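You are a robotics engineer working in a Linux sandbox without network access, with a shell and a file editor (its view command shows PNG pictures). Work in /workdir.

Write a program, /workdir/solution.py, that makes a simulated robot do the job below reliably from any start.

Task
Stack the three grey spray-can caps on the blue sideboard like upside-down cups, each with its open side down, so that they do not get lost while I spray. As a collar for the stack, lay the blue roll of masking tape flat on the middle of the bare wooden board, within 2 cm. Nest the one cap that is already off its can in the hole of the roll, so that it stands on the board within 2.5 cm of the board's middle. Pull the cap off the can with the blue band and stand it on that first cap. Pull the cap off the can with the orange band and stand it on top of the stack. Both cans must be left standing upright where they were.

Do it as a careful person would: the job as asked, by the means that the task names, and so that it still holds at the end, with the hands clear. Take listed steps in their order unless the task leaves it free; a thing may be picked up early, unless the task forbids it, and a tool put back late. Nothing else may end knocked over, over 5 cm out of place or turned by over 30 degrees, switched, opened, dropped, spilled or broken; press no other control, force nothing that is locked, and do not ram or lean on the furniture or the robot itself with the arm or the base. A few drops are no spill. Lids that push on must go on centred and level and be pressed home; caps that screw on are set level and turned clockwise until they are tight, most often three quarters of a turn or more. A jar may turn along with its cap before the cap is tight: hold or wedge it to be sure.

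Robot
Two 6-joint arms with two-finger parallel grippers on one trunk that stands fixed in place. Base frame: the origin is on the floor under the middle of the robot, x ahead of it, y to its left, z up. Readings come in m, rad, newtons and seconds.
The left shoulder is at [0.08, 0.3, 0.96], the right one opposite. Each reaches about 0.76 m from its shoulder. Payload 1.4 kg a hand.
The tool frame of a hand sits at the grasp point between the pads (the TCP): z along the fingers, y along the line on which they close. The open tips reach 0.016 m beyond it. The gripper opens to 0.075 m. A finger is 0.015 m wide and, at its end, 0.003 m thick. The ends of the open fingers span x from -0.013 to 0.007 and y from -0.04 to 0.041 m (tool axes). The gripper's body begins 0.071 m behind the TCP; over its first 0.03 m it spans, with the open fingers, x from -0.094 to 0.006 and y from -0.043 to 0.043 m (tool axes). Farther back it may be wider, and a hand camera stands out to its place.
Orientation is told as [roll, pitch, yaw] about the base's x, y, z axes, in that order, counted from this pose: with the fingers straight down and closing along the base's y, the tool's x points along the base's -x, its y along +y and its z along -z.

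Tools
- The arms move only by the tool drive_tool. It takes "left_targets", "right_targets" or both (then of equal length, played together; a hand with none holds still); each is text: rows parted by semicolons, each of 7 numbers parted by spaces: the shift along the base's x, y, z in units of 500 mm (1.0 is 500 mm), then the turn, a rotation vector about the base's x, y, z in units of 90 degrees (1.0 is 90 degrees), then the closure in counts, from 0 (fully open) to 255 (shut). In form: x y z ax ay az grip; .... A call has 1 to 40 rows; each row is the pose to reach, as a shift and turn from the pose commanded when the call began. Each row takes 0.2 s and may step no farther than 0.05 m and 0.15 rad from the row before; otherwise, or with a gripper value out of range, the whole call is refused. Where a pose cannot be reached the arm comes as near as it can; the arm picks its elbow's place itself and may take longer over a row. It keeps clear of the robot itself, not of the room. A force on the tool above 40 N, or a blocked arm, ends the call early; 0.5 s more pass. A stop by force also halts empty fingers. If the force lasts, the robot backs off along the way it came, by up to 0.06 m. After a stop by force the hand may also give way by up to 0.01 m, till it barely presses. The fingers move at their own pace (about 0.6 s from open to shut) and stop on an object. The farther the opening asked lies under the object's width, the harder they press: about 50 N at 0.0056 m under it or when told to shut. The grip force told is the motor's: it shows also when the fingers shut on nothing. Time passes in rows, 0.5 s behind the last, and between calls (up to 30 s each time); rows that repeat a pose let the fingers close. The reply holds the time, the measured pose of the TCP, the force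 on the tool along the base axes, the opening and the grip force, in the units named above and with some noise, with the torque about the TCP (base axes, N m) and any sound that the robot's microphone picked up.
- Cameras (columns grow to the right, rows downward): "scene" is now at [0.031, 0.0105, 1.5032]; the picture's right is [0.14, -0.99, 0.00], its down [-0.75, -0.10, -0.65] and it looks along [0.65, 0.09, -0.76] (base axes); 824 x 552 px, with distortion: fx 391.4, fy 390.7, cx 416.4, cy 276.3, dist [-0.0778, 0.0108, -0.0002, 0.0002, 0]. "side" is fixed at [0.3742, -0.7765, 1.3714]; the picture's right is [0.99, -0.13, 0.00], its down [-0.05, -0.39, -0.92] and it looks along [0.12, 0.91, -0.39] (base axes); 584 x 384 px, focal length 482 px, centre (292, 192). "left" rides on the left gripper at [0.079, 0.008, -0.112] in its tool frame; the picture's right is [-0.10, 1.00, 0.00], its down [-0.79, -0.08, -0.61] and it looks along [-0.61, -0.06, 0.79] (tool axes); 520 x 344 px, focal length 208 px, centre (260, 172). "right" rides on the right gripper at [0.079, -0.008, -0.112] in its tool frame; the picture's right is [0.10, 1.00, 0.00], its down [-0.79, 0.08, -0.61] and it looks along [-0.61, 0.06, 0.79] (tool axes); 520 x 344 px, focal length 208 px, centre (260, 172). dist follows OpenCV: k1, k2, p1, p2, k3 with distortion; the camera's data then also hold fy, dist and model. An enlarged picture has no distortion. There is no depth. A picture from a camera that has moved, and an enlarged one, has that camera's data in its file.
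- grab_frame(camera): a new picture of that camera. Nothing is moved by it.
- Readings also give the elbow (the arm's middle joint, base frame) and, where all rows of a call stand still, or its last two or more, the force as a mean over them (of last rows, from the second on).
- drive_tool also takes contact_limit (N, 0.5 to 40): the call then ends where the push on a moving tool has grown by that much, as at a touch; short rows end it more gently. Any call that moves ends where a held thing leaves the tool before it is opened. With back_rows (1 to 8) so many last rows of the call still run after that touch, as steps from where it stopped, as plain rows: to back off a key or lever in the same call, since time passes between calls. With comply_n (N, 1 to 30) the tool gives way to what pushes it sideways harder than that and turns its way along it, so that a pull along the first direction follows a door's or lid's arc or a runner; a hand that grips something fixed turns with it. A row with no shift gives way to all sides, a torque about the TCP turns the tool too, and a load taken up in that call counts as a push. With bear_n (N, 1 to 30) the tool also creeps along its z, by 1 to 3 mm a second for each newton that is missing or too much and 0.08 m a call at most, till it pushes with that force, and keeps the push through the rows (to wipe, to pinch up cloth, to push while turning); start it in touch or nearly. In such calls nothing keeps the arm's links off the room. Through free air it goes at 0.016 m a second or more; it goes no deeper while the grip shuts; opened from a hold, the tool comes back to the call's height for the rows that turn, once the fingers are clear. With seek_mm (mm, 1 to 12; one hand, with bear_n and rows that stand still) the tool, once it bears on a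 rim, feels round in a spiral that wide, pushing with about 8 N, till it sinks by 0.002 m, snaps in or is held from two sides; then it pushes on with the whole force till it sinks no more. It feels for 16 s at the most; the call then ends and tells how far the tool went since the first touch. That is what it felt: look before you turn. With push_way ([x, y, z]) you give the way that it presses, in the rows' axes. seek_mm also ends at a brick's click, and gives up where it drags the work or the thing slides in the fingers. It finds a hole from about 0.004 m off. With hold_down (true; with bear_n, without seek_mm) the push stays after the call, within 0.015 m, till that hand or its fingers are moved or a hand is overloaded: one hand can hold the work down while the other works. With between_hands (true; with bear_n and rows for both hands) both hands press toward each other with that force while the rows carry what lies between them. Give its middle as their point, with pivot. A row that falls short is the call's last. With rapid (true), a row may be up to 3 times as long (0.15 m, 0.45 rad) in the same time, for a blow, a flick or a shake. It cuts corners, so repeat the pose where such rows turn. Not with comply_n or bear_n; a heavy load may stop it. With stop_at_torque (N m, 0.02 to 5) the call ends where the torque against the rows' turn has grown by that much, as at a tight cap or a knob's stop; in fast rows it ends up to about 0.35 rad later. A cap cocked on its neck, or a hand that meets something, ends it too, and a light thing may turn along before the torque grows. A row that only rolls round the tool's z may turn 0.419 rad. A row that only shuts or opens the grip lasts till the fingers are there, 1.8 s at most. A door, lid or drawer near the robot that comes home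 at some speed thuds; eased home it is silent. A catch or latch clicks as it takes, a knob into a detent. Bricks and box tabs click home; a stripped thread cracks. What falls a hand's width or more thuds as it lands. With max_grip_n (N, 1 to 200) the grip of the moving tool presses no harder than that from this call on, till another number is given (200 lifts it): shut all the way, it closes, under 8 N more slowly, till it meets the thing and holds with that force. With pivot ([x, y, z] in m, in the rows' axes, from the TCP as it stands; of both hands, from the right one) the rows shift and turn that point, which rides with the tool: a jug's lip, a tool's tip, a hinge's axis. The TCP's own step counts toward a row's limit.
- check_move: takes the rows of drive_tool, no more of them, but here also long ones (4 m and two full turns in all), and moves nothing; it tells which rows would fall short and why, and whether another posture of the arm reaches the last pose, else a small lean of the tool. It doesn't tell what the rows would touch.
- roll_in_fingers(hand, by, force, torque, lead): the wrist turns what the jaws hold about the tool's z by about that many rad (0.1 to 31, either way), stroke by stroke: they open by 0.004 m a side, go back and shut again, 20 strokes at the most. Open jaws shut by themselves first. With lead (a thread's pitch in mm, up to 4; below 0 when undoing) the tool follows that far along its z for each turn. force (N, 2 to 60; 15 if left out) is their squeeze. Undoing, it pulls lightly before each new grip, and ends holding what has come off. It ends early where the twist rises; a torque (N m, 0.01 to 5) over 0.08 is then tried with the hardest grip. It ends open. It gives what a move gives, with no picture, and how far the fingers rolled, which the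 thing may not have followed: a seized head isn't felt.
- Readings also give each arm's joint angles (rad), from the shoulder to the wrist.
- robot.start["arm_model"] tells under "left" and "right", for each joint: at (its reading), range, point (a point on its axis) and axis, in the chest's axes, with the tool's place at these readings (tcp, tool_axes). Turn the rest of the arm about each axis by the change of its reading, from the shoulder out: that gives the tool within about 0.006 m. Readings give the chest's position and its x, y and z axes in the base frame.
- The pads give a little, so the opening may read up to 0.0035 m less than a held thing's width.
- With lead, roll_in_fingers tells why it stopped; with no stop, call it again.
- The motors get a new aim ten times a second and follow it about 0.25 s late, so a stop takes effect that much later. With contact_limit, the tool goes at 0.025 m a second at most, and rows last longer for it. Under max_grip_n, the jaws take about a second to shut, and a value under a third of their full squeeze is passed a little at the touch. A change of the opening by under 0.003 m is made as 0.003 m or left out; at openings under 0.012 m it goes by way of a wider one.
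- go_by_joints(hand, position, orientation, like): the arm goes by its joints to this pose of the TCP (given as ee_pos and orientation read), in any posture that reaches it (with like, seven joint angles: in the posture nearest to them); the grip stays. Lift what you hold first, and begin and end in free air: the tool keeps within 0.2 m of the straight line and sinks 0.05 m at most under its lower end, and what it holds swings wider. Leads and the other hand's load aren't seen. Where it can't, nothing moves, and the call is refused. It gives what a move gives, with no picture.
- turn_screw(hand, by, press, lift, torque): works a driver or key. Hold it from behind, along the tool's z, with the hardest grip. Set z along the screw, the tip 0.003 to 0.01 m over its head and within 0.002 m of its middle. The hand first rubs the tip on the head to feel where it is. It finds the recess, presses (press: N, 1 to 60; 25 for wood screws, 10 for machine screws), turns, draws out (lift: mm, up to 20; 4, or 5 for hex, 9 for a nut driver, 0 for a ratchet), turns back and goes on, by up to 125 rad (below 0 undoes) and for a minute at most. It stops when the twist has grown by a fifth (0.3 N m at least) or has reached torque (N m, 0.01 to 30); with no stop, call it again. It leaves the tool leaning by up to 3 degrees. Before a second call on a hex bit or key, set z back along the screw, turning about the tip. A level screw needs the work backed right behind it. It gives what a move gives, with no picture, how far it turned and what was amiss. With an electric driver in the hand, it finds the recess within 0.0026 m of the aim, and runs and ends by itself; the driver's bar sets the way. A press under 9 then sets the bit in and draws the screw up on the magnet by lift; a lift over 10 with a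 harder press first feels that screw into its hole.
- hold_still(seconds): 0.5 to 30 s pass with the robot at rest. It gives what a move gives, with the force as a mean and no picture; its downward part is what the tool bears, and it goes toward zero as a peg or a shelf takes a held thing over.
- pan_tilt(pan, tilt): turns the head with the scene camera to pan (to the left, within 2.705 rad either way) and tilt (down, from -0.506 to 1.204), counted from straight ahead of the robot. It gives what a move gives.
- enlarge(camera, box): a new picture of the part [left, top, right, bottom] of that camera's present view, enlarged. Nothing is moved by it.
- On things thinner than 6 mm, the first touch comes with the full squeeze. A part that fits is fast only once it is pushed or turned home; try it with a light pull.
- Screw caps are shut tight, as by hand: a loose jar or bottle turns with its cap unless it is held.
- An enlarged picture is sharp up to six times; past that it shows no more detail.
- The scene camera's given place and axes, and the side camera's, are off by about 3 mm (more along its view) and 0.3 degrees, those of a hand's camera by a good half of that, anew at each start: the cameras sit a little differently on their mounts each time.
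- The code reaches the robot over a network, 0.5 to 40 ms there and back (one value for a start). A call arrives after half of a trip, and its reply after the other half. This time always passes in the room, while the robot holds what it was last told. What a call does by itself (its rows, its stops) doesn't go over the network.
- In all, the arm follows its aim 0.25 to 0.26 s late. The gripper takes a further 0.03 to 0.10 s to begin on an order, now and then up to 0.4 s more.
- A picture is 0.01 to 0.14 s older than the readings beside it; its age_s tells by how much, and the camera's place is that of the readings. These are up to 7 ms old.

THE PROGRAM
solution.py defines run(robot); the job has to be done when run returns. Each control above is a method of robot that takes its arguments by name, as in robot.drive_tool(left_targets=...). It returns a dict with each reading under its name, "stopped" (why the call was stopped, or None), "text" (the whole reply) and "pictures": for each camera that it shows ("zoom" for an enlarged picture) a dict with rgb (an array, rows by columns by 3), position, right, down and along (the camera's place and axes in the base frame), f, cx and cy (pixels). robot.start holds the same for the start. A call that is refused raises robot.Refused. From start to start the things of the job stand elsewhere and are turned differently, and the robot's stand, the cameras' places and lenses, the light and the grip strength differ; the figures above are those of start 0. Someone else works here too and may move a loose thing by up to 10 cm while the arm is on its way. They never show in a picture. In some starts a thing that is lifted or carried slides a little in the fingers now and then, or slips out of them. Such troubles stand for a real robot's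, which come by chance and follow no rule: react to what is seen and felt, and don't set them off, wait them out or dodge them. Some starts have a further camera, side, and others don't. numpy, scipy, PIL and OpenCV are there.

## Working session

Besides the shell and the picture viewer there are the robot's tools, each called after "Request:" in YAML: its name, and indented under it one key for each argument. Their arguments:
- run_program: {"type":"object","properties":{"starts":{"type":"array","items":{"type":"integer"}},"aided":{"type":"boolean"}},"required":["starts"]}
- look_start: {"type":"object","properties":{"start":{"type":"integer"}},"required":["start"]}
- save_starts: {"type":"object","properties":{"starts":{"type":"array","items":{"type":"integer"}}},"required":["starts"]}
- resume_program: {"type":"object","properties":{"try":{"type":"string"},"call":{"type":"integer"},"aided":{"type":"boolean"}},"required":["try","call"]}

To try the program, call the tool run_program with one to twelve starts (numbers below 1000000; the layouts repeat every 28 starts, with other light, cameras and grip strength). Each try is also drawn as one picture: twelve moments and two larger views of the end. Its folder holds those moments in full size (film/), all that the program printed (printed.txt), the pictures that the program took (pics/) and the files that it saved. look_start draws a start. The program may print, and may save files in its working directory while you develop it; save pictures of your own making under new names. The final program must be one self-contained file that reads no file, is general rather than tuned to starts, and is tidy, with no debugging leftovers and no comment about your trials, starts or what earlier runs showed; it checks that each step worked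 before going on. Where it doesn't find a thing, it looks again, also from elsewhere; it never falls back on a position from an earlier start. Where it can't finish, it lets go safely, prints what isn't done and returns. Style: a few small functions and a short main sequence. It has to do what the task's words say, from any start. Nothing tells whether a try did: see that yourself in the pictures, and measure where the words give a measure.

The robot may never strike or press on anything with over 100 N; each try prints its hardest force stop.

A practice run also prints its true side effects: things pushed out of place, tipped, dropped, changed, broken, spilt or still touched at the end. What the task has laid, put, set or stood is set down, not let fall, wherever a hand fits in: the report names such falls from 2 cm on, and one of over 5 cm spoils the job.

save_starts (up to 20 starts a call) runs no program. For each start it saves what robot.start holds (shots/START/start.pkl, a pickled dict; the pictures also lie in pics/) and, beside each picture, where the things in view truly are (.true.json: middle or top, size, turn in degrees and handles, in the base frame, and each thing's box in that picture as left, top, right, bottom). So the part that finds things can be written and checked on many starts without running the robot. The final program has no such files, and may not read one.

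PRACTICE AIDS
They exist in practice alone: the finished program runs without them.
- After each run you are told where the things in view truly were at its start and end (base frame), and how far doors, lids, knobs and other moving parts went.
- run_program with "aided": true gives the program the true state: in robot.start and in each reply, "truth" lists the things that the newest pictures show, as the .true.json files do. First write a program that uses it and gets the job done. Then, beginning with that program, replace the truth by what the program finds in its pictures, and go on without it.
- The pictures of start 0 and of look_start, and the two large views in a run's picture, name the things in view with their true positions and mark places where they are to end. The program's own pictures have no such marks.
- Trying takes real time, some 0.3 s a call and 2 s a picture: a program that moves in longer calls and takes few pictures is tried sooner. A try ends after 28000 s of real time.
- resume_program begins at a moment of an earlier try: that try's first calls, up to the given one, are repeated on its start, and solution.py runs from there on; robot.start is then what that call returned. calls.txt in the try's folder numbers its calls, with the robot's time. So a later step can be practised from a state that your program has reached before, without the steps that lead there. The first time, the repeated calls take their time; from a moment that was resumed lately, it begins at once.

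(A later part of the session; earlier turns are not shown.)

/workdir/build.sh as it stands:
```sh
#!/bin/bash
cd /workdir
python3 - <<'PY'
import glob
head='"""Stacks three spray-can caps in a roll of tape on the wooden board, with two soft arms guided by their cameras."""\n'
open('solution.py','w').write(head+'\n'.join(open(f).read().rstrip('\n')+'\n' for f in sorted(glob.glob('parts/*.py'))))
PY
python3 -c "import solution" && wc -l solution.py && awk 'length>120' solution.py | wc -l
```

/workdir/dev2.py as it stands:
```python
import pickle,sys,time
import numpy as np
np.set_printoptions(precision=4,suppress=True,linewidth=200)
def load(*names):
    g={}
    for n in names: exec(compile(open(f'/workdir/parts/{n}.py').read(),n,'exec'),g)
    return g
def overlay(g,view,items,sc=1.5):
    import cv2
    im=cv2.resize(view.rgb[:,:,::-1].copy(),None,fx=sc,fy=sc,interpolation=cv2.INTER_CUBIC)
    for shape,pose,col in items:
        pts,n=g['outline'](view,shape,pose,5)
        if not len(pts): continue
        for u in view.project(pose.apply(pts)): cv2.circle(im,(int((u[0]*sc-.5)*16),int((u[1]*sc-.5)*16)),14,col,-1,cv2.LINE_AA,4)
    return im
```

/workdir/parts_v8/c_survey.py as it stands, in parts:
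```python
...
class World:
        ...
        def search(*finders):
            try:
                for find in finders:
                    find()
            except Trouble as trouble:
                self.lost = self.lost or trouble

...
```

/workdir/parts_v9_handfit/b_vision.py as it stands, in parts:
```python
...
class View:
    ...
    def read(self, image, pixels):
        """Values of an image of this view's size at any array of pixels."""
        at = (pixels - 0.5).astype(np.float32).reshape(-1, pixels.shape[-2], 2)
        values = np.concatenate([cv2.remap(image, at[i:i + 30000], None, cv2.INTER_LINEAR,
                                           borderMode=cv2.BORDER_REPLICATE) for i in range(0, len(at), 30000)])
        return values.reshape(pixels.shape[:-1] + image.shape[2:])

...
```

```bash
cd /workdir && cat stub_main.py && cat harness.py | head -150 && ls runs/051_start579 && cat runs/051_start579/printed.txt | head -30
```

```text
import sys; sys.path.insert(0,'/workdir')
import harness
def run(robot):
    g,robot=harness.build(robot)
    g['run'](robot)
"""dev only: builds the module from parts and logs what it does"""
import glob,pickle,time,numpy as np,cv2,os
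from dev2 import overlay
np.set_printoptions(precision=4,suppress=True,linewidth=200)
def build(robot,verbose=True):
    g={}
    for f in sorted(glob.glob('/workdir/parts/*.py')): exec(compile(open(f).read(),f,'exec'),g)
    os.makedirs('fits',exist_ok=True)
    class R:
        Refused=robot.Refused;start=robot.start;n=0;truth=None;seen=None;known=[];t=0;last=None
        def __getattr__(s,name):
            def call(**k):
                r=getattr(robot,name)(**k);R.n+=1;R.t=r.get('time',R.t);R.last=r
                if r.get('truth'):
                    R.truth=r['truth'];T=things(R)
                    if T!=R.seen:
                        new=[t for t in T if t not in R.known];R.known+=new;R.seen=T
                        if new:say('    T',*new)
                if r.get('stopped'):say('STOP',r['stopped'])
                for l in r['text'].split('\n'):
                    if 'out of reach' in l or 'short' in l: say('SHORT',l[:150])
                    if 'sound' in l or 'heard' in l: say('SOUND',l)
                return r
            return call
    log=open('log.txt','w')
    def say(*a):
        print('#%d %.0fs'%(R.n,R.t),*a,flush=True,file=log)
        if a[0] in('STOP','TROUBLE') or a[0][:3] in('Set','The') or a[0][0] in 'TN' and a[0]!='TRUTH' or a[0]=='SOUND' and 'pop' not in a[1]:print('#%d'%R.n,*[str(x)[:110] for x in a])
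    names={id(v):k for k,v in g.items() if isinstance(v,g['Shape'])}
    names.update({id(s):'TIP%d'%(i+1) for i,s in enumerate(g['CAPS'][1:])})
    fit0=g['fit'];cnt=[0]
    def fit(view,shape,guess,doubt,*a):
        pose,q=fit0(view,shape,guess,doubt,*a);cnt[0]+=1
        tilt=np.degrees(np.arccos(min(1,pose.R[:,2]@guess.R[:,2])))
        say('  fit',names.get(id(shape),'held' if shape.collar is None else 'pile'),'scene' if view.camera.p[2]>1.3 else 'hand',pose.p.round(4),'d',((pose.p-guess.p)*1e3).round(1),'tilt %.1f q %.2f'%(tilt,q))
        cv2.imwrite('fits/%03d_%03d.jpg'%(R.n,cnt[0]),overlay(g,view,[(shape,guess,(0,0,255)),(shape,pose,(0,255,0))],1.0 if view.size[0]>600 else 1.5))
        return pose,q
    g['fit']=fit
    def wrap(name):
        f=g[name]
        def w(*a,**k):
            say('>',name,*[getattr(x,'name',x) for x in a if isinstance(x,(str,g['Arm']))]);return f(*a,**k)
        g[name]=w
    for n in('look_behind_cans','stand_aside','make_room','shut_on','take_bearings','lay_tape','stack_cap','stack_loose_cap','park','let_go','uncap','pull','set_down','stand_up','recover','carry_can','plan_pull','pull_apart','put_aside','move_can','clear_away','stand_can','hover','tip_over'):
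        if n in g: wrap(n)
    A=g['Arm'];s0=A.settle;g0=A.grip
    def settle(self,pose,*a,**k):
        n=R.n;s0(self,pose,*a,**k)
        say('  settle',self.name[0],pose.p.round(3),'yt',np.degrees(g['level_numbers'](pose)[3:]).round(0),'calls',R.n-n,'miss',((self.pose.p-pose.p)*1e3).round(1),'lead',((self.command.p-self.reading.p)*1e3).round(0),'slack %d'%(self.balls(pose)[2]*1e3))
    def grip(self,*a,**k):
        g0(self,*a,**k);say('  grip',self.name[0],a,'->',self.opening,R.last[self.name+'_grasp_force'])
    t0=A.touch_down
    def touch_down(self,pose,*a,**k):
        n=R.n;t0(self,pose,*a,**k)
        say('  down',self.name[0],'calls',R.n-n,'miss',((self.pose.p-pose.p)*1e3).round(1),'lead',((self.command.p-self.reading.p)*1e3).round(0),'F',R.last[self.name+'_ft_force'])
    A.touch_down=touch_down
    si0=A.sight
    def sight(self,*a,**k):
        r=si0(self,*a,**k)
        if len(a)>2: say('  corr',self.name[0],(self.correction.p*1e3).round(),np.degrees(g['rotvec'](self.correction.R)).round(1))
        return r
    A.sight=sight
    l0=A.learn
    def learn(self,*a):
        l0(self,*a);say('  offsets',self.name[0],np.degrees(self.offsets).round(1))
    A.learn=learn
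    r0=g['route']
    def route(arm,goal,*a):
        t=time.process_time();P=r0(arm,goal,*a);c=g['passage_cost'](arm,np.array([g['level_numbers'](p) for p in [arm.pose]+P]))
        say('  route',arm.name[0],goal.p.round(3),np.degrees(g['level_numbers'](goal)[3:]).round(),'n',len(P),'cost %.1f %.1f %.1f'%(c[0],c.max(),c[-1]),'cpu %.1f'%(time.process_time()-t));return P
    g['route']=route;g['print']=say
    d0=g['drive'];g['LOG']=[1]
    def drive(moves,**k):
        try: d0(moves,**k)
        finally:
          if g['LOG'][0] or len(moves)>1:
            for a in moves: say('    d',a.name[0],a.pose.p.round(4),'yt',np.degrees(g['level_numbers'](a.pose)[3:]).round(1),'lead',((a.command.p-a.reading.p)*1e3).round(0),np.degrees(g['rotvec'](a.command.R@a.reading.R.T)).round(1),'F',R.last.get(a.name+'_ft_force'),a.opening)
    g['drive']=drive
    i0=g['is_seated']
    def is_seated(arm,foot):
        c=arm.pose*arm.held_at;ok=i0(arm,foot);say('SEATED' if ok else 'Not seated',((c.p-foot)*1e3).round(1),np.degrees(np.arccos(c.R[2,2])).round(1));return ok
    g['is_seated']=is_seated
    A.settle=settle;A.grip=grip;g['say']=say;g['RR']=R
    W=g['World'];v0=W.survey
    def survey(self):
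        v0(self)
        if self.lost or self.lacks_cap(): return say('LOST',self.lost,self.lacks_cap())
        say('SURVEY board',self.board.p[:2],'tape',self.tape.p,'stack',[c.p for c in self.stack],'loose',[(c.p,g['CAPS'].index(s),round(float(np.degrees(np.arctan2(c.R[1,0],c.R[0,0]))))) for c,s in self.loose.items()],{k:(c.p[:2],bool(self.capped[k])) for k,c in self.cans.items()})
        v=self.view;im=v.rgb[:,:,::-1].copy();im[self.unexplained>0]//=2
        for x,y,r,top in self.clutter:
            a,b=v.project(np.array([[x,y,.8],[x,y,top]])).astype(int);cv2.line(im,tuple(a),tuple(b),(0,255,255),1);cv2.circle(im,tuple(a),2,(0,0,255),-1)
        cv2.imwrite('fits/%03d_survey.jpg'%R.n,im)
        if R.truth: say('TRUTH',things(R))
    W.survey=survey
    return g,R()
def things(R):
    t=R.truth;t=t['things'] if isinstance(t,dict) else t
    return [(x['name'][:6],x['centre'],x['tilt'])+((x['yaw'],) if x['tilt']>30 else ()) for x in t if x['name'] in('masking tape','bare sample board','lid','spray can')]
calls.txt
film
film.png
pics
printed.txt
solution.py
Setback: the thing has turned in the right hand.
Setback: not all caps were found.
Setback: the left hand does not see the thing where it was.
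Setback: the left hand does not see the thing where it was.
Setback: not all caps were found.
Setback: the left hand does not see the thing where it was.
Setback: the left hand does not see the thing where it was.
Setback: not all caps were found.
Setback: the left hand does not see the thing where it was.
The job is not done: a loose cap is not stacked.
```

```bash
cd /workdir && grep -c "heard: pop" runs/0[3-6]*/log.txt 2>/dev/null | grep -v ":0" | wc -l; grep -h "heard: pop" runs/0[3-6]*/log.txt | wc -l; head -c 1500 runs/051_start579/calls.txt; grep -n "pop" runs/051_start579/calls.txt | head
```

```text
66
122
1 3.6 s drive_tool
2 3.6 s grab_frame
3 4.1 s grab_frame
4 5.3 s pan_tilt
5 5.3 s grab_frame
6 6.9 s enlarge
7 9.2 s enlarge
8 9.5 s enlarge
9 10.5 s enlarge
10 11.1 s enlarge
11 11.8 s enlarge
12 18.6 s drive_tool
13 18.6 s grab_frame
14 23.9 s drive_tool
15 23.9 s grab_frame
16 29.9 s drive_tool
17 29.9 s grab_frame
18 34.8 s drive_tool
19 34.8 s grab_frame
20 42.3 s drive_tool
21 50.6 s drive_tool
22 50.6 s grab_frame
23 55.7 s drive_tool
24 55.7 s grab_frame
25 61.9 s drive_tool
26 61.9 s grab_frame
27 66.9 s drive_tool
28 66.9 s grab_frame
29 75.8 s drive_tool
30 76.8 s pan_tilt
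31 76.8 s grab_frame
32 78.2 s enlarge
33 80.3 s enlarge
34 80.7 s enlarge
35 81.7 s enlarge
36 82.4 s enlarge
37 83.1 s enlarge
38 84.4 s pan_tilt
39 84.4 s grab_frame
40 85.8 s enlarge
41 87.4 s enlarge
42 87.6 s enlarge
43 88.7 s enlarge
44 89.2 s enlarge
45 89.8 s enlarge
46 98.2 s drive_tool
47 98.2 s grab_frame
48 99.8 s drive_tool
49 100.5 s drive_tool
50 101.2 s drive_tool
51 102.0 s drive_tool
52 102.0 s grab_frame
53 103.3 s drive_tool
54 104.0 s drive_tool
55 104.7 s drive_tool
56 105.5 s drive_tool
57 106.2 s drive_tool
58 106.9 s drive_tool
59 107.6 s drive_tool
60 108.3 s drive_tool
61 109.0 s drive_tool
62 109.0 s grab_frame
63 110.9 s drive_tool
64 110.9 s grab_frame
65 112.1 s drive_tool
66 112.8 s drive_tool
67 112.8 s grab_frame
68 117.2 s drive_tool
69 117.2 s grab_frame
70 117.3 s grab_frame
71 118.7 s drive_tool
72 119.4 s drive_tool
73 119.4 s grab_frame
74 119.5 s grab_fra
```

```bash
cd /workdir && cat > t47.py <<'E'
import glob,re,numpy as np
rows=[]
for f in sorted(glob.glob('runs/0[3-6]*/log.txt')):
    L=open(f).read().split('\n')
    for i,l in enumerate(L):
        if '> pull_apart' in l:
            w=l.split();pul=w[-1][0]
            blk=[]
            for m in L[i+1:]:
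                if ' > ' in m or 'route' in m: break
                blk.append(m)
            ds=[];pop=None;held=None
            for m in blk:
                if 'heard: pop' in m: pop=len(ds)
                mm=re.search(r' d %s \[([^\]]*)\] yt \[([^\]]*)\] lead \[([^\]]*)\]'%pul,m)
                if mm: ds.append([np.array(list(map(float,x.split()))) for x in mm.groups()]+[m.split()[0],m.split()[-1]])
                mm=re.search(r'fit held hand \[[^\]]*\] d \[([^\]]*)\] tilt ([\d.]+) q ([\d.]+)',m)
                if mm and (held is None or float(mm[3])>held[2]): held=(mm[1],float(mm[2]),float(mm[3]))
            if pop is None or pop==0 or pop>=len(ds): 
                print(f[5:-8],'no pop',len(ds));continue
            print(f[5:-8].ljust(14),pul,'n',pop,'lead',ds[pop-1][2],'jump',((ds[pop][0]-ds[pop-1][0])*1e3).round(),'tilt',ds[0][1][1],ds[pop][1][1],'open',ds[0][4],ds[-1][4],'held',held)
E
python3 t47.py
```

```text
033_start10    r n 9 lead [-4.  9. 59.] jump [-1.  8. 64.] tilt 75.7 80.9 open 0.0647 0.0647 held ('-0.4  4.   2.8', 2.4, 0.85)
033_start10    r n 8 lead [ 8. 10. 59.] jump [11. 10. 63.] tilt 75.5 82.9 open 0.0647 0.0647 held ('-0.1 -0.9 -1. ', 1.6, 0.84)
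033_start14 no pop 11
033_start14    r n 11 lead [-8.  4. 67.] jump [-6.  7. 83.] tilt 75.6 83.8 open 0.0649 0.0646 held (' 1.3 -1.2 -0.3', 1.8, 0.88)
033_start14    l n 10 lead [-11. -11.  68.] jump [-11. -13.  71.] tilt 59.7 67.8 open 0.0639 0.0639 held ('-0.4  1.3  1.7', 0.3, 0.78)
033_start15    l n 11 lead [-12. -10.  62.] jump [-11. -11.  67.] tilt 61.8 69.7 open 0.0648 0.0645 held ('1.4 3.3 0.5', 4.7, 0.72)
033_start15    l n 9 lead [-9. -7. 63.] jump [-11.  -8.  68.] tilt 73.7 79.5 open 0.065 0.0642 held ('-2.4 -4.1  0.9', 1.5, 0.76)
033_start26    r n 6 lead [-3.  9. 41.] jump [-3.  5. 22.] tilt 61.5 63.6 open 0.0649 0.0649 held ('-0.4  2.7  1.4', 1.2, 0.9)
033_start26    l n 10 lead [ -7. -10.  56.] jump [-4. -8. 62.] tilt 63.5 69.1 open 0.0651 0.0651 held ('-0.4 -2.3  2.1', 1.7, 0.84)
033_start27    l n 9 lead [ -8. -11.  63.] jump [ -7. -13.  72.] tilt 53.7 62.2 open 0.0646 0.0643 held ('-1.5 -3.1 -0.1', 1.9, 0.8)
033_start5     r n 10 lead [-6.  9. 67.] jump [-4.  9. 72.] tilt 75.7 82.1 open 0.0643 0.0643 held (' 0.5 -0.3  2.1', 1.7, 0.89)
033_start5     r n 10 lead [-3.  7. 60.] jump [-4.  7. 65.] tilt 75.5 81.6 open 0.0648 0.0648 held (' 0.7 -1.1 -2.5', 3.1, 0.9)
035_start12    r n 6 lead [-6.  7. 41.] jump [-1.  8. 35.] tilt 59.5 63.0 open 0.0654 0.0654 held ('-0.1  2.5  0.8', 1.8, 0.86)
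035_start12    l n 9 lead [ -8. -11.  53.] jump [-8. -8. 50.] tilt 59.8 65.6 open 0.0646 0.0646 held ('-1.1 -0.2  0.7', 0.9, 0.82)
035_start15    r n 9 lead [-7. 11. 49.] jump [-7. 10. 55.] tilt 59.1 65.9 open 0.0653 0.065 held (' 0.1 -1.5  0.3', 4.1, 0.84)
035_start15    l n 9 lead [ -1. -13.  55.] jump [  0. -16.  65.] tilt 65.6 73.7 open 0.0651 0.0648 held ('-0.7  1.3  0.6', 2.9, 0.81)
035_start26    r n 7 lead [-8.  8. 45.] jump [-10.   6.  45.] tilt 61.6 65.7 open 0.0649 0.0649 held ('0.4 0.6 2.7', 0.5, 0.94)
035_start26    l n 9 lead [ -6. -10.  56.] jump [ -6. -10.  63.] tilt 63.4 70.0 open 0.0649 0.0649 held (' 0.7 -0.5  1. ', 1.1, 0.79)
035_start27    r n 9 lead [-10.  11.  51.] jump [-8. 13. 57.] tilt 53.3 61.0 open 0.0646 0.0643 held (' 0.1 -4.1  1.2', 6.2, 0.75)
035_start27    l n 8 lead [ -7. -10.  54.] jump [-7. -9. 57.] tilt 59.3 66.4 open 0.0649 0.0649 held (' 1.  -1.7  0.9', 1.3, 0.9)
035_start5     r n 9 lead [-5.  7. 54.] jump [-4.  6. 61.] tilt 75.7 80.3 open 0.0643 0.0643 held ('-0.1 -0.5  1.3', 0.7, 0.85)
035_start5     r n 9 lead [-7.  7. 52.] jump [-8.  8. 57.] tilt 75.8 80.4 open 0.0648 0.0646 held ('0.6 1.7 1.4', 2.3, 0.88)
035_start9     r n 9 lead [-8.  6. 45.] jump [-10.   7.  50.] tilt 63.5 69.2 open 0.0644 0.0557 held (' 0.1 -2.2 -4.2', 1.1, 0.87)
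035_start9     l n 7 lead [ -3. -10.  42.] jump [-3. -8. 32.] tilt 65.8 69.8 open 0.065 0.065 held ('0.4 0.5 1.2', 0.3, 0.8)
036_start143   r n 9 lead [-1. 11. 55.] jump [ 1. 14. 61.] tilt 65.7 72.9 open 0.0647 0.0644 held (' 0.7 -3.  -1.1', 1.6, 0.73)
036_start143   l n 9 lead [ -4. -10.  55.] jump [ -6. -10.  63.] tilt 65.7 72.1 open 0.065 0.0647 held ('-1.9 -2.1  1. ', 1.9, 0.88)
036_start145   r n 8 lead [-5.  5. 55.] jump [-5.  5. 60.] tilt 75.9 81.0 open 0.0645 0.0645 held ('-0.8  3.5  2.7', 1.2, 0.89)
036_start145   r n 8 lead [-7.  6. 52.] jump [-5.  6. 60.] tilt 75.6 80.2 open 0.0643 0.0643 held (' 0.  -1.1 -0.6', 1.7, 0.86)
036_start146   r n 7 lead [-4.  6. 52.] jump [-2.  7. 58.] tilt 76.1 81.5 open 0.0648 0.0651 held ('0.4 1.  2.3', 0.3, 0.78)
036_start146   l n 7 lead [-7. -7. 53.] jump [-9. -8. 61.] tilt 71.3 79.0 open 0.0648 0.0546 held ('-0.6 -3.3 -7.3', 5.9, 0.84)
036_start147   r n 8 lead [-6. 11. 52.] jump [-4. 14. 62.] tilt 63.7 70.9 open 0.0646 0.0646 held ('1.  0.8 0.8', 1.5, 0.85)
036_start147   l n 9 lead [-7. -6. 50.] jump [-10.  -6.  55.] tilt 53.5 58.8 open 0.0646 0.0646 held ('0.2 0.4 1.2', 0.5, 0.91)
036_start148   r n 7 lead [-4. 11. 39.] jump [-1. 10. 38.] tilt 53.8 58.7 open 0.0653 0.0653 held ('0.7 1.8 1.1', 1.3, 0.91)
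036_start148   l n 10 lead [-7. -7. 51.] jump [-7. -8. 55.] tilt 61.7 67.6 open 0.065 0.065 held (' 1.  -0.5  1. ', 0.3, 0.92)
036_start150   r n 9 lead [-5.  8. 55.] jump [-6.  9. 63.] tilt 74.2 80.2 open 0.0651 0.0651 held (' 0.5  1.2 -0.8', 3.4, 0.88)
036_start150   l n 7 lead [-3. -6. 55.] jump [-6. -6. 63.] tilt 76.0 80.5 open 0.064 0.064 held ('-1.1 -2.8  2.7', 1.7, 0.67)
036_start153   r n 8 lead [-4. 10. 53.] jump [-3. 11. 60.] tilt 69.7 75.7 open 0.0652 0.0652 held (' 0.2 -2.3 -0.9', 0.6, 0.85)
036_start153   l n 8 lead [ 1. -9. 52.] jump [ 0. -8. 57.] tilt 75.8 81.0 open 0.065 0.0652 held (' 1.2 -0.5 -0.2', 2.5, 0.9)
036_start154   r n 9 lead [-9.  6. 52.] jump [-8.  9. 56.] tilt 75.7 81.8 open 0.065 0.0648 held ('0.5 1.1 0.5', 2.1, 0.83)
036_start154   l n 8 lead [-5. -8. 51.] jump [-5. -8. 56.] tilt 57.7 62.4 open 0.0643 0.0643 held ('-0.3 -0.5  2. ', 1.1, 0.83)
036_start156   r n 8 lead [-4.  8. 52.] jump [-5. 10. 59.] tilt 57.8 64.3 open 0.0644 0.0644 held ('0.3 3.9 0.3', 1.2, 0.79)
036_start156   r n 9 lead [-10.  10.  54.] jump [-11.  12.  60.] tilt 59.5 66.5 open 0.0642 0.0642 held ('-0.3  1.2  0.7', 0.7, 0.86)
036_start159   r n 9 lead [-7.  5. 52.] jump [-7.  6. 59.] tilt 67.8 73.5 open 0.065 0.065 held (' 0.1 -0.1 -0.1', 0.7, 0.81)
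036_start159   l n 6 lead [-4. -7. 42.] jump [ -1. -10.  38.] tilt 63.8 67.8 open 0.0646 0.0646 held ('-0.  -1.4  2.2', 0.1, 0.86)
036_start162   r n 6 lead [-6.  7. 44.] jump [-3.  8. 34.] tilt 65.5 70.7 open 0.066 0.0658 held ('-0.   4.6  1.6', 2.8, 0.84)
036_start162   l n 11 lead [-5. -8. 55.] jump [-7. -7. 63.] tilt 76.1 80.7 open 0.0648 0.0644 held ('-1.5 -2.8  2.3', 0.9, 0.71)
036_start164   r n 9 lead [-5.  8. 51.] jump [-6.  6. 57.] tilt 69.9 75.3 open 0.0648 0.0642 held (' 2.6 10.4  4.5', 2.9, 0.75)
036_start164   l n 8 lead [-8. -8. 50.] jump [-7. -8. 55.] tilt 59.8 65.2 open 0.0642 0.0642 held ('-0.6 -1.   1.3', 0.7, 0.8)
038_start200   r n 9 lead [-7.  8. 53.] jump [-7.  8. 66.] tilt 65.8 72.2 open 0.065 0.065 held ('-2.1  0.6  0.9', 2.0, 0.74)
038_start200   l n 10 lead [ -7. -11.  51.] jump [ -7. -14.  65.] tilt 64.2 70.9 open 0.065 0.0654 held (' 0.2  5.8 -0.5', 7.8, 0.78)
041_start214   r n 8 lead [-2.  7. 55.] jump [-4.  7. 63.] tilt 73.4 78.2 open 0.0645 0.0552 held ('-1.5  1.   0.5', 0.8, 0.84)
041_start214   l n 9 lead [ -3. -14.  53.] jump [ -2. -15.  60.] tilt 59.4 67.1 open 0.0651 0.0651 held ('-0.2  1.6  2.4', 0.5, 0.91)
041_start220   r n 8 lead [-1.  8. 51.] jump [-2.  7. 53.] tilt 70.0 74.6 open 0.0646 0.0646 held ('-0.6  2.6  1.8', 0.5, 0.81)
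041_start220   l n 9 lead [-6. -7. 52.] jump [-5. -8. 59.] tilt 75.8 80.8 open 0.065 0.0654 held (' 1.3 -4.5  2.3', 2.7, 0.74)
041_start229   r n 7 lead [-3.  8. 46.] jump [-3.  8. 43.] tilt 72.0 75.9 open 0.0639 0.0639 held ('4.7 8.5 3.7', 4.2, 0.66)
041_start229   l n 7 lead [-5. -6. 49.] jump [-7. -6. 54.] tilt 63.3 68.1 open 0.0639 0.0639 held ('-1.3 -0.9  1.3', 0.8, 0.79)
041_start230   r n 9 lead [-6.  8. 49.] jump [-5.  9. 54.] tilt 75.4 80.3 open 0.0649 0.0653 held (' 1.9 -0.7 -1.4', 3.1, 0.87)
041_start230   l n 8 lead [-8. -6. 55.] jump [-9. -6. 58.] tilt 71.8 77.9 open 0.0649 0.0649 held ('-0.4 -1.6  2.4', 1.5, 0.79)
041_start234   r n 9 lead [-8. 10. 55.] jump [-9.  9. 60.] tilt 67.7 74.6 open 0.0641 0.0641 held ('0.5 6.9 4.3', 3.8, 0.76)
041_start234   l n 8 lead [-4. -5. 51.] jump [-6. -5. 58.] tilt 76.0 79.9 open 0.0646 0.0646 held ('-0.6 -4.9  1.5', 2.3, 0.74)
041_start237   r n 9 lead [-2. 13. 54.] jump [-3. 14. 64.] tilt 66.1 73.6 open 0.0651 0.0651 held ('2.3 1.2 0.6', 3.1, 0.68)
041_start237   l n 8 lead [-6. -4. 43.] jump [-3. -2. 40.] tilt 76.2 79.0 open 0.064 0.064 held (' 0.1 -0.4  1.5', 1.6, 0.83)
041_start248   r n 8 lead [-0.  8. 53.] jump [-2.  7. 49.] tilt 69.6 74.4 open 0.0649 0.0649 held ('-1.   4.3  2. ', 1.1, 0.77)
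041_start248   l n 9 lead [-4. -8. 51.] jump [-3. -8. 60.] tilt 76.0 80.7 open 0.0651 0.0651 held (' 0.6 -4.7  3.4', 1.4, 0.73)
041_start257   r n 8 lead [-5.  8. 52.] jump [-5.  8. 58.] tilt 73.5 78.6 open 0.064 0.064 held ('-0.2 -0.9 -1.1', 1.8, 0.82)
041_start257   l n 10 lead [-8. -8. 50.] jump [-8. -7. 54.] tilt 55.5 61.0 open 0.064 0.064 held ('-0.5  0.1  2.2', 0.7, 0.82)
044_start402   r n 6 lead [ 2.  4. 42.] jump [-1.  5. 38.] tilt 68.2 71.4 open 0.0651 0.0651 held (' 0.6  0.6 -0.5', 1.3, 0.84)
044_start402   l n 8 lead [-2. -6. 51.] jump [-4. -5. 57.] tilt 75.8 80.3 open 0.0651 0.0647 held ('-0.2 -4.2  1.9', 0.9, 0.74)
049_start145   r n 8 lead [-5.  7. 52.] jump [-4.  7. 56.] tilt 72.3 77.4 open 0.065 0.065 held ('-0.7 -1.  -0.3', 0.9, 0.84)
049_start145   l n 8 lead [-8. -8. 50.] jump [-10.  -9.  55.] tilt 53.4 59.1 open 0.0648 0.0648 held ('0.5 1.  1.9', 0.4, 0.91)
049_start150   r n 8 lead [-4. 10. 51.] jump [-4.  9. 56.] tilt 72.1 77.8 open 0.0648 0.0648 held (' 0.  -1.4 -0.9', 1.7, 0.87)
049_start150   l n 8 lead [-3. -6. 52.] jump [-4. -5. 59.] tilt 76.0 80.4 open 0.0648 0.0648 held (' 0.  -2.8  2.3', 0.8, 0.83)
049_start237   r n 8 lead [ 0. 11. 49.] jump [-0. 13. 57.] tilt 65.7 71.7 open 0.0651 0.0651 held (' 0.6 -0.7  1.2', 2.3, 0.94)
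049_start237   l n 8 lead [-0. -7. 54.] jump [-2. -7. 60.] tilt 75.9 80.7 open 0.0648 0.0648 held (' 0.9 -3.9  2.3', 2.0, 0.8)
049_start248   r n 8 lead [-0.  6. 56.] jump [-2.  5. 62.] tilt 69.8 75.3 open 0.0649 0.0649 held ('-0.2  2.1  1.8', 0.4, 0.78)
049_start248   l n 9 lead [-5. -6. 53.] jump [-5. -8. 61.] tilt 75.9 80.6 open 0.0651 0.0651 held (' 1.6 -5.9  3.4', 2.9, 0.77)
049_start257   r n 8 lead [-3.  6. 50.] jump [-2.  5. 56.] tilt 74.2 79.0 open 0.064 0.064 held ('1.8 3.8 1.8', 1.7, 0.82)
049_start257   l n 8 lead [ -7. -10.  50.] jump [ -8. -10.  56.] tilt 56.0 62.1 open 0.0647 0.0647 held ('-0.7 -0.1  1.5', 0.9, 0.9)
049_start402   r n 6 lead [-5.  6. 42.] jump [-2.  7. 39.] tilt 69.8 73.2 open 0.0651 0.0651 held ('-0.7  2.9  1.5', 1.4, 0.74)
049_start402   l n 9 lead [-2. -7. 56.] jump [-4. -7. 63.] tilt 76.1 80.7 open 0.0647 0.0647 held (' 0.3 -2.4  2.6', 1.1, 0.73)
050_start248   r n 9 lead [-4.  6. 50.] jump [-6.  4. 52.] tilt 69.8 73.8 open 0.0649 0.0649 held ('-0.5  3.2  0.7', 0.7, 0.82)
050_start248   l n 8 lead [-4. -7. 55.] jump [-5. -7. 62.] tilt 75.7 80.6 open 0.0651 0.0651 held (' 0.3 -6.3  4.1', 2.2, 0.69)
050_start257   r n 8 lead [-4.  7. 53.] jump [-3.  7. 58.] tilt 73.3 78.8 open 0.064 0.064 held ('-0.6 -0.4  1.9', 1.9, 0.83)
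050_start257   l n 9 lead [ -8. -11.  49.] jump [ -9. -10.  53.] tilt 56.1 61.8 open 0.0651 0.0647 held (' 0.1 -0.7  1.2', 0.8, 0.88)
060_start11    r n 9 lead [-5.  8. 50.] jump [-7.  8. 55.] tilt 61.9 67.7 open 0.0651 0.0651 held None
060_start11    l n 9 lead [-14.  -7.  54.] jump [-11.  -8.  57.] tilt 63.3 70.1 open 0.0644 0.0644 held ('-1.7 -1.1  1.5', 0.7, 0.77)
060_start12    r n 7 lead [-2.  4. 47.] jump [ 1.  4. 44.] tilt 57.9 61.7 open 0.0646 0.0646 held None
060_start13    r n 9 lead [-2. 13. 52.] jump [-3. 13. 59.] tilt 69.9 75.9 open 0.0654 0.0654 held None
060_start17    r n 8 lead [-4.  9. 51.] jump [-5. 10. 57.] tilt 60.0 66.1 open 0.065 0.065 held None
060_start19    r n 8 lead [-10.   7.  52.] jump [-11.   8.  58.] tilt 69.5 75.1 open 0.0651 0.065 held None
060_start2     r n 7 lead [-5.  8. 52.] jump [-7. 10. 57.] tilt 57.9 64.6 open 0.064 0.064 held None
060_start21    r n 9 lead [-9.  7. 50.] jump [-7.  7. 48.] tilt 69.8 74.7 open 0.0653 0.0651 held (' 1.  -0.3  1.5', 3.3, 0.67)
060_start21    l n 8 lead [ -7. -11.  50.] jump [ -8. -10.  54.] tilt 57.7 63.3 open 0.0642 0.0642 held ('-2.4 -0.3  1.5', 0.6, 0.79)
060_start3     r n 8 lead [-2. 12. 47.] jump [-2. 14. 58.] tilt 59.6 66.6 open 0.0649 0.0649 held None
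060_start6     r n 9 lead [-17.  18.  45.] jump [-6.  3. 17.] tilt 75.7 76.1 open 0.0649 0.0648 held None
060_start6     l n 8 lead [-7. -3. 54.] jump [-10.  -5.  58.] tilt 71.7 76.9 open 0.065 0.0649 held None
060_start7     r n 9 lead [-8.  9. 53.] jump [-5. 10. 60.] tilt 63.5 69.8 open 0.0648 0.0648 held None
060_start8     r n 9 lead [-14.   8.  54.] jump [-13.  10.  61.] tilt 51.7 58.6 open 0.0649 0.0649 held None
063_start10    r n 8 lead [-2.  9. 50.] jump [-3. 10. 57.] tilt 71.6 77.0 open 0.0641 0.0641 held ('-1.5  0.6  0.5', 2.0, 0.7)
063_start10    l n 8 lead [-4. -7. 52.] jump [-5. -6. 58.] tilt 76.1 80.4 open 0.065 0.065 held (' 0.4 -3.2  2.9', 0.8, 0.72)
063_start14    r n 11 lead [-8.  4. 51.] jump [-8.  7. 66.] tilt 75.9 83.0 open 0.0649 0.0646 held (' 2.8 -6.3 -1. ', 7.9, 0.9)
063_start14    l n 7 lead [ -7. -11.  55.] jump [ -7. -11.  61.] tilt 59.8 66.4 open 0.0643 0.0643 held ('-1.5  0.2  1.6', 1.2, 0.79)
063_start21    r n 9 lead [-9.  6. 50.] jump [-10.   5.  60.] tilt 69.5 74.8 open 0.0648 0.0648 held ('-1.3  3.5  2. ', 0.6, 0.88)
063_start21    r n 8 lead [-3.  7. 53.] jump [-3.  8. 57.] tilt 71.8 77.0 open 0.065 0.0648 held ('0.1 1.6 2. ', 1.6, 0.87)
063_start22    r n 8 lead [-10.   9.  50.] jump [-10.  10.  57.] tilt 53.3 60.4 open 0.0657 0.0657 held ('0.5 1.4 0.6', 3.1, 0.86)
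063_start22    l n 10 lead [-4. -5. 54.] jump [-6. -6. 66.] tilt 76.0 81.3 open 0.0648 0.0645 held ('-0.5 -0.6 -0.4', 2.0, 0.8)
063_start3     r n 8 lead [-2. 15. 53.] jump [ 2. 19. 59.] tilt 60.1 68.1 open 0.0653 0.0651 held ('0.2 2.3 0.7', 3.0, 0.84)
063_start3     l n 9 lead [ -0. -12.  52.] jump [ -2. -12.  59.] tilt 58.2 65.3 open 0.0645 0.064 held ('-0.6 -0.8  0.2', 0.8, 0.82)
063_start8     r n 9 lead [-7. 11. 54.] jump [-6. 12. 62.] tilt 51.7 59.4 open 0.0651 0.0651 held ('0.  3.7 0. ', 1.3, 0.9)
063_start8     l n 7 lead [-4. -6. 54.] jump [-5. -8. 59.] tilt 65.5 71.8 open 0.0642 0.0642 held ('-0.6  0.3  0.1', 0.2, 0.82)
066_start10    r n 8 lead [-1.  6. 53.] jump [-4.  6. 58.] tilt 70.1 75.3 open 0.065 0.065 held ('0.  1.6 1.3', 1.5, 0.87)
066_start10    l n 8 lead [-3. -7. 53.] jump [-6. -7. 58.] tilt 75.6 80.2 open 0.0647 0.0647 held (' 2.   1.2 -1.6', 1.6, 0.69)
066_start2     r n 7 lead [-7. 12. 51.] jump [-8. 10. 54.] tilt 53.7 60.7 open 0.0646 0.0645 held ('-0.5  1.   0.7', 1.7, 0.82)
066_start2     l n 8 lead [ -9. -11.  55.] jump [ -7. -12.  59.] tilt 61.7 69.2 open 0.065 0.0649 held ('-0.3 -0.5  1.5', 1.7, 0.86)
066_start21    r n 9 lead [-3.  4. 51.] jump [-5.  5. 57.] tilt 67.7 72.6 open 0.0642 0.0642 held (' 0.1 -1.9 -0.8', 1.6, 0.87)
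066_start21    l n 8 lead [ -8. -12.  52.] jump [ -9. -13.  58.] tilt 57.5 64.7 open 0.064 0.064 held ('-0.7 -0.2  1. ', 1.1, 0.77)
066_start22    r n 7 lead [-10.  10.  50.] jump [-12.  10.  54.] tilt 61.0 68.0 open 0.0657 0.0657 held ('-0.8  1.5  0.6', 2.4, 0.86)
066_start22    l n 9 lead [-3. -7. 55.] jump [-5. -7. 62.] tilt 74.2 79.5 open 0.0648 0.0648 held ('-2.3 -4.9  2.6', 2.2, 0.78)
066_start3     r n 9 lead [-2. 14. 53.] jump [-0. 15. 61.] tilt 61.4 69.2 open 0.0649 0.0649 held (' 0.2 -2.5  1.9', 2.9, 0.89)
066_start3     l n 10 lead [-3. -9. 50.] jump [-5. -9. 54.] tilt 63.6 69.4 open 0.0649 0.0647 held ('-0.4 -2.   0.8', 1.0, 0.78)
066_start6     r n 8 lead [-4.  7. 52.] jump [-3.  8. 60.] tilt 73.7 79.4 open 0.0649 0.0649 held ('2.1 5.7 3.3', 1.6, 0.86)
066_start6     l n 8 lead [-9. -6. 49.] jump [-11.  -8.  68.] tilt 71.7 79.3 open 0.065 0.0 held None
```

```bash
cd /workdir && ./build.sh && python3 -m pyflakes solution.py 2>&1 | head; cp solution.py cand_067.py; cp -r parts parts_v10
```

```text
1549 solution.py
0
python3.13: No module named pyflakes
```

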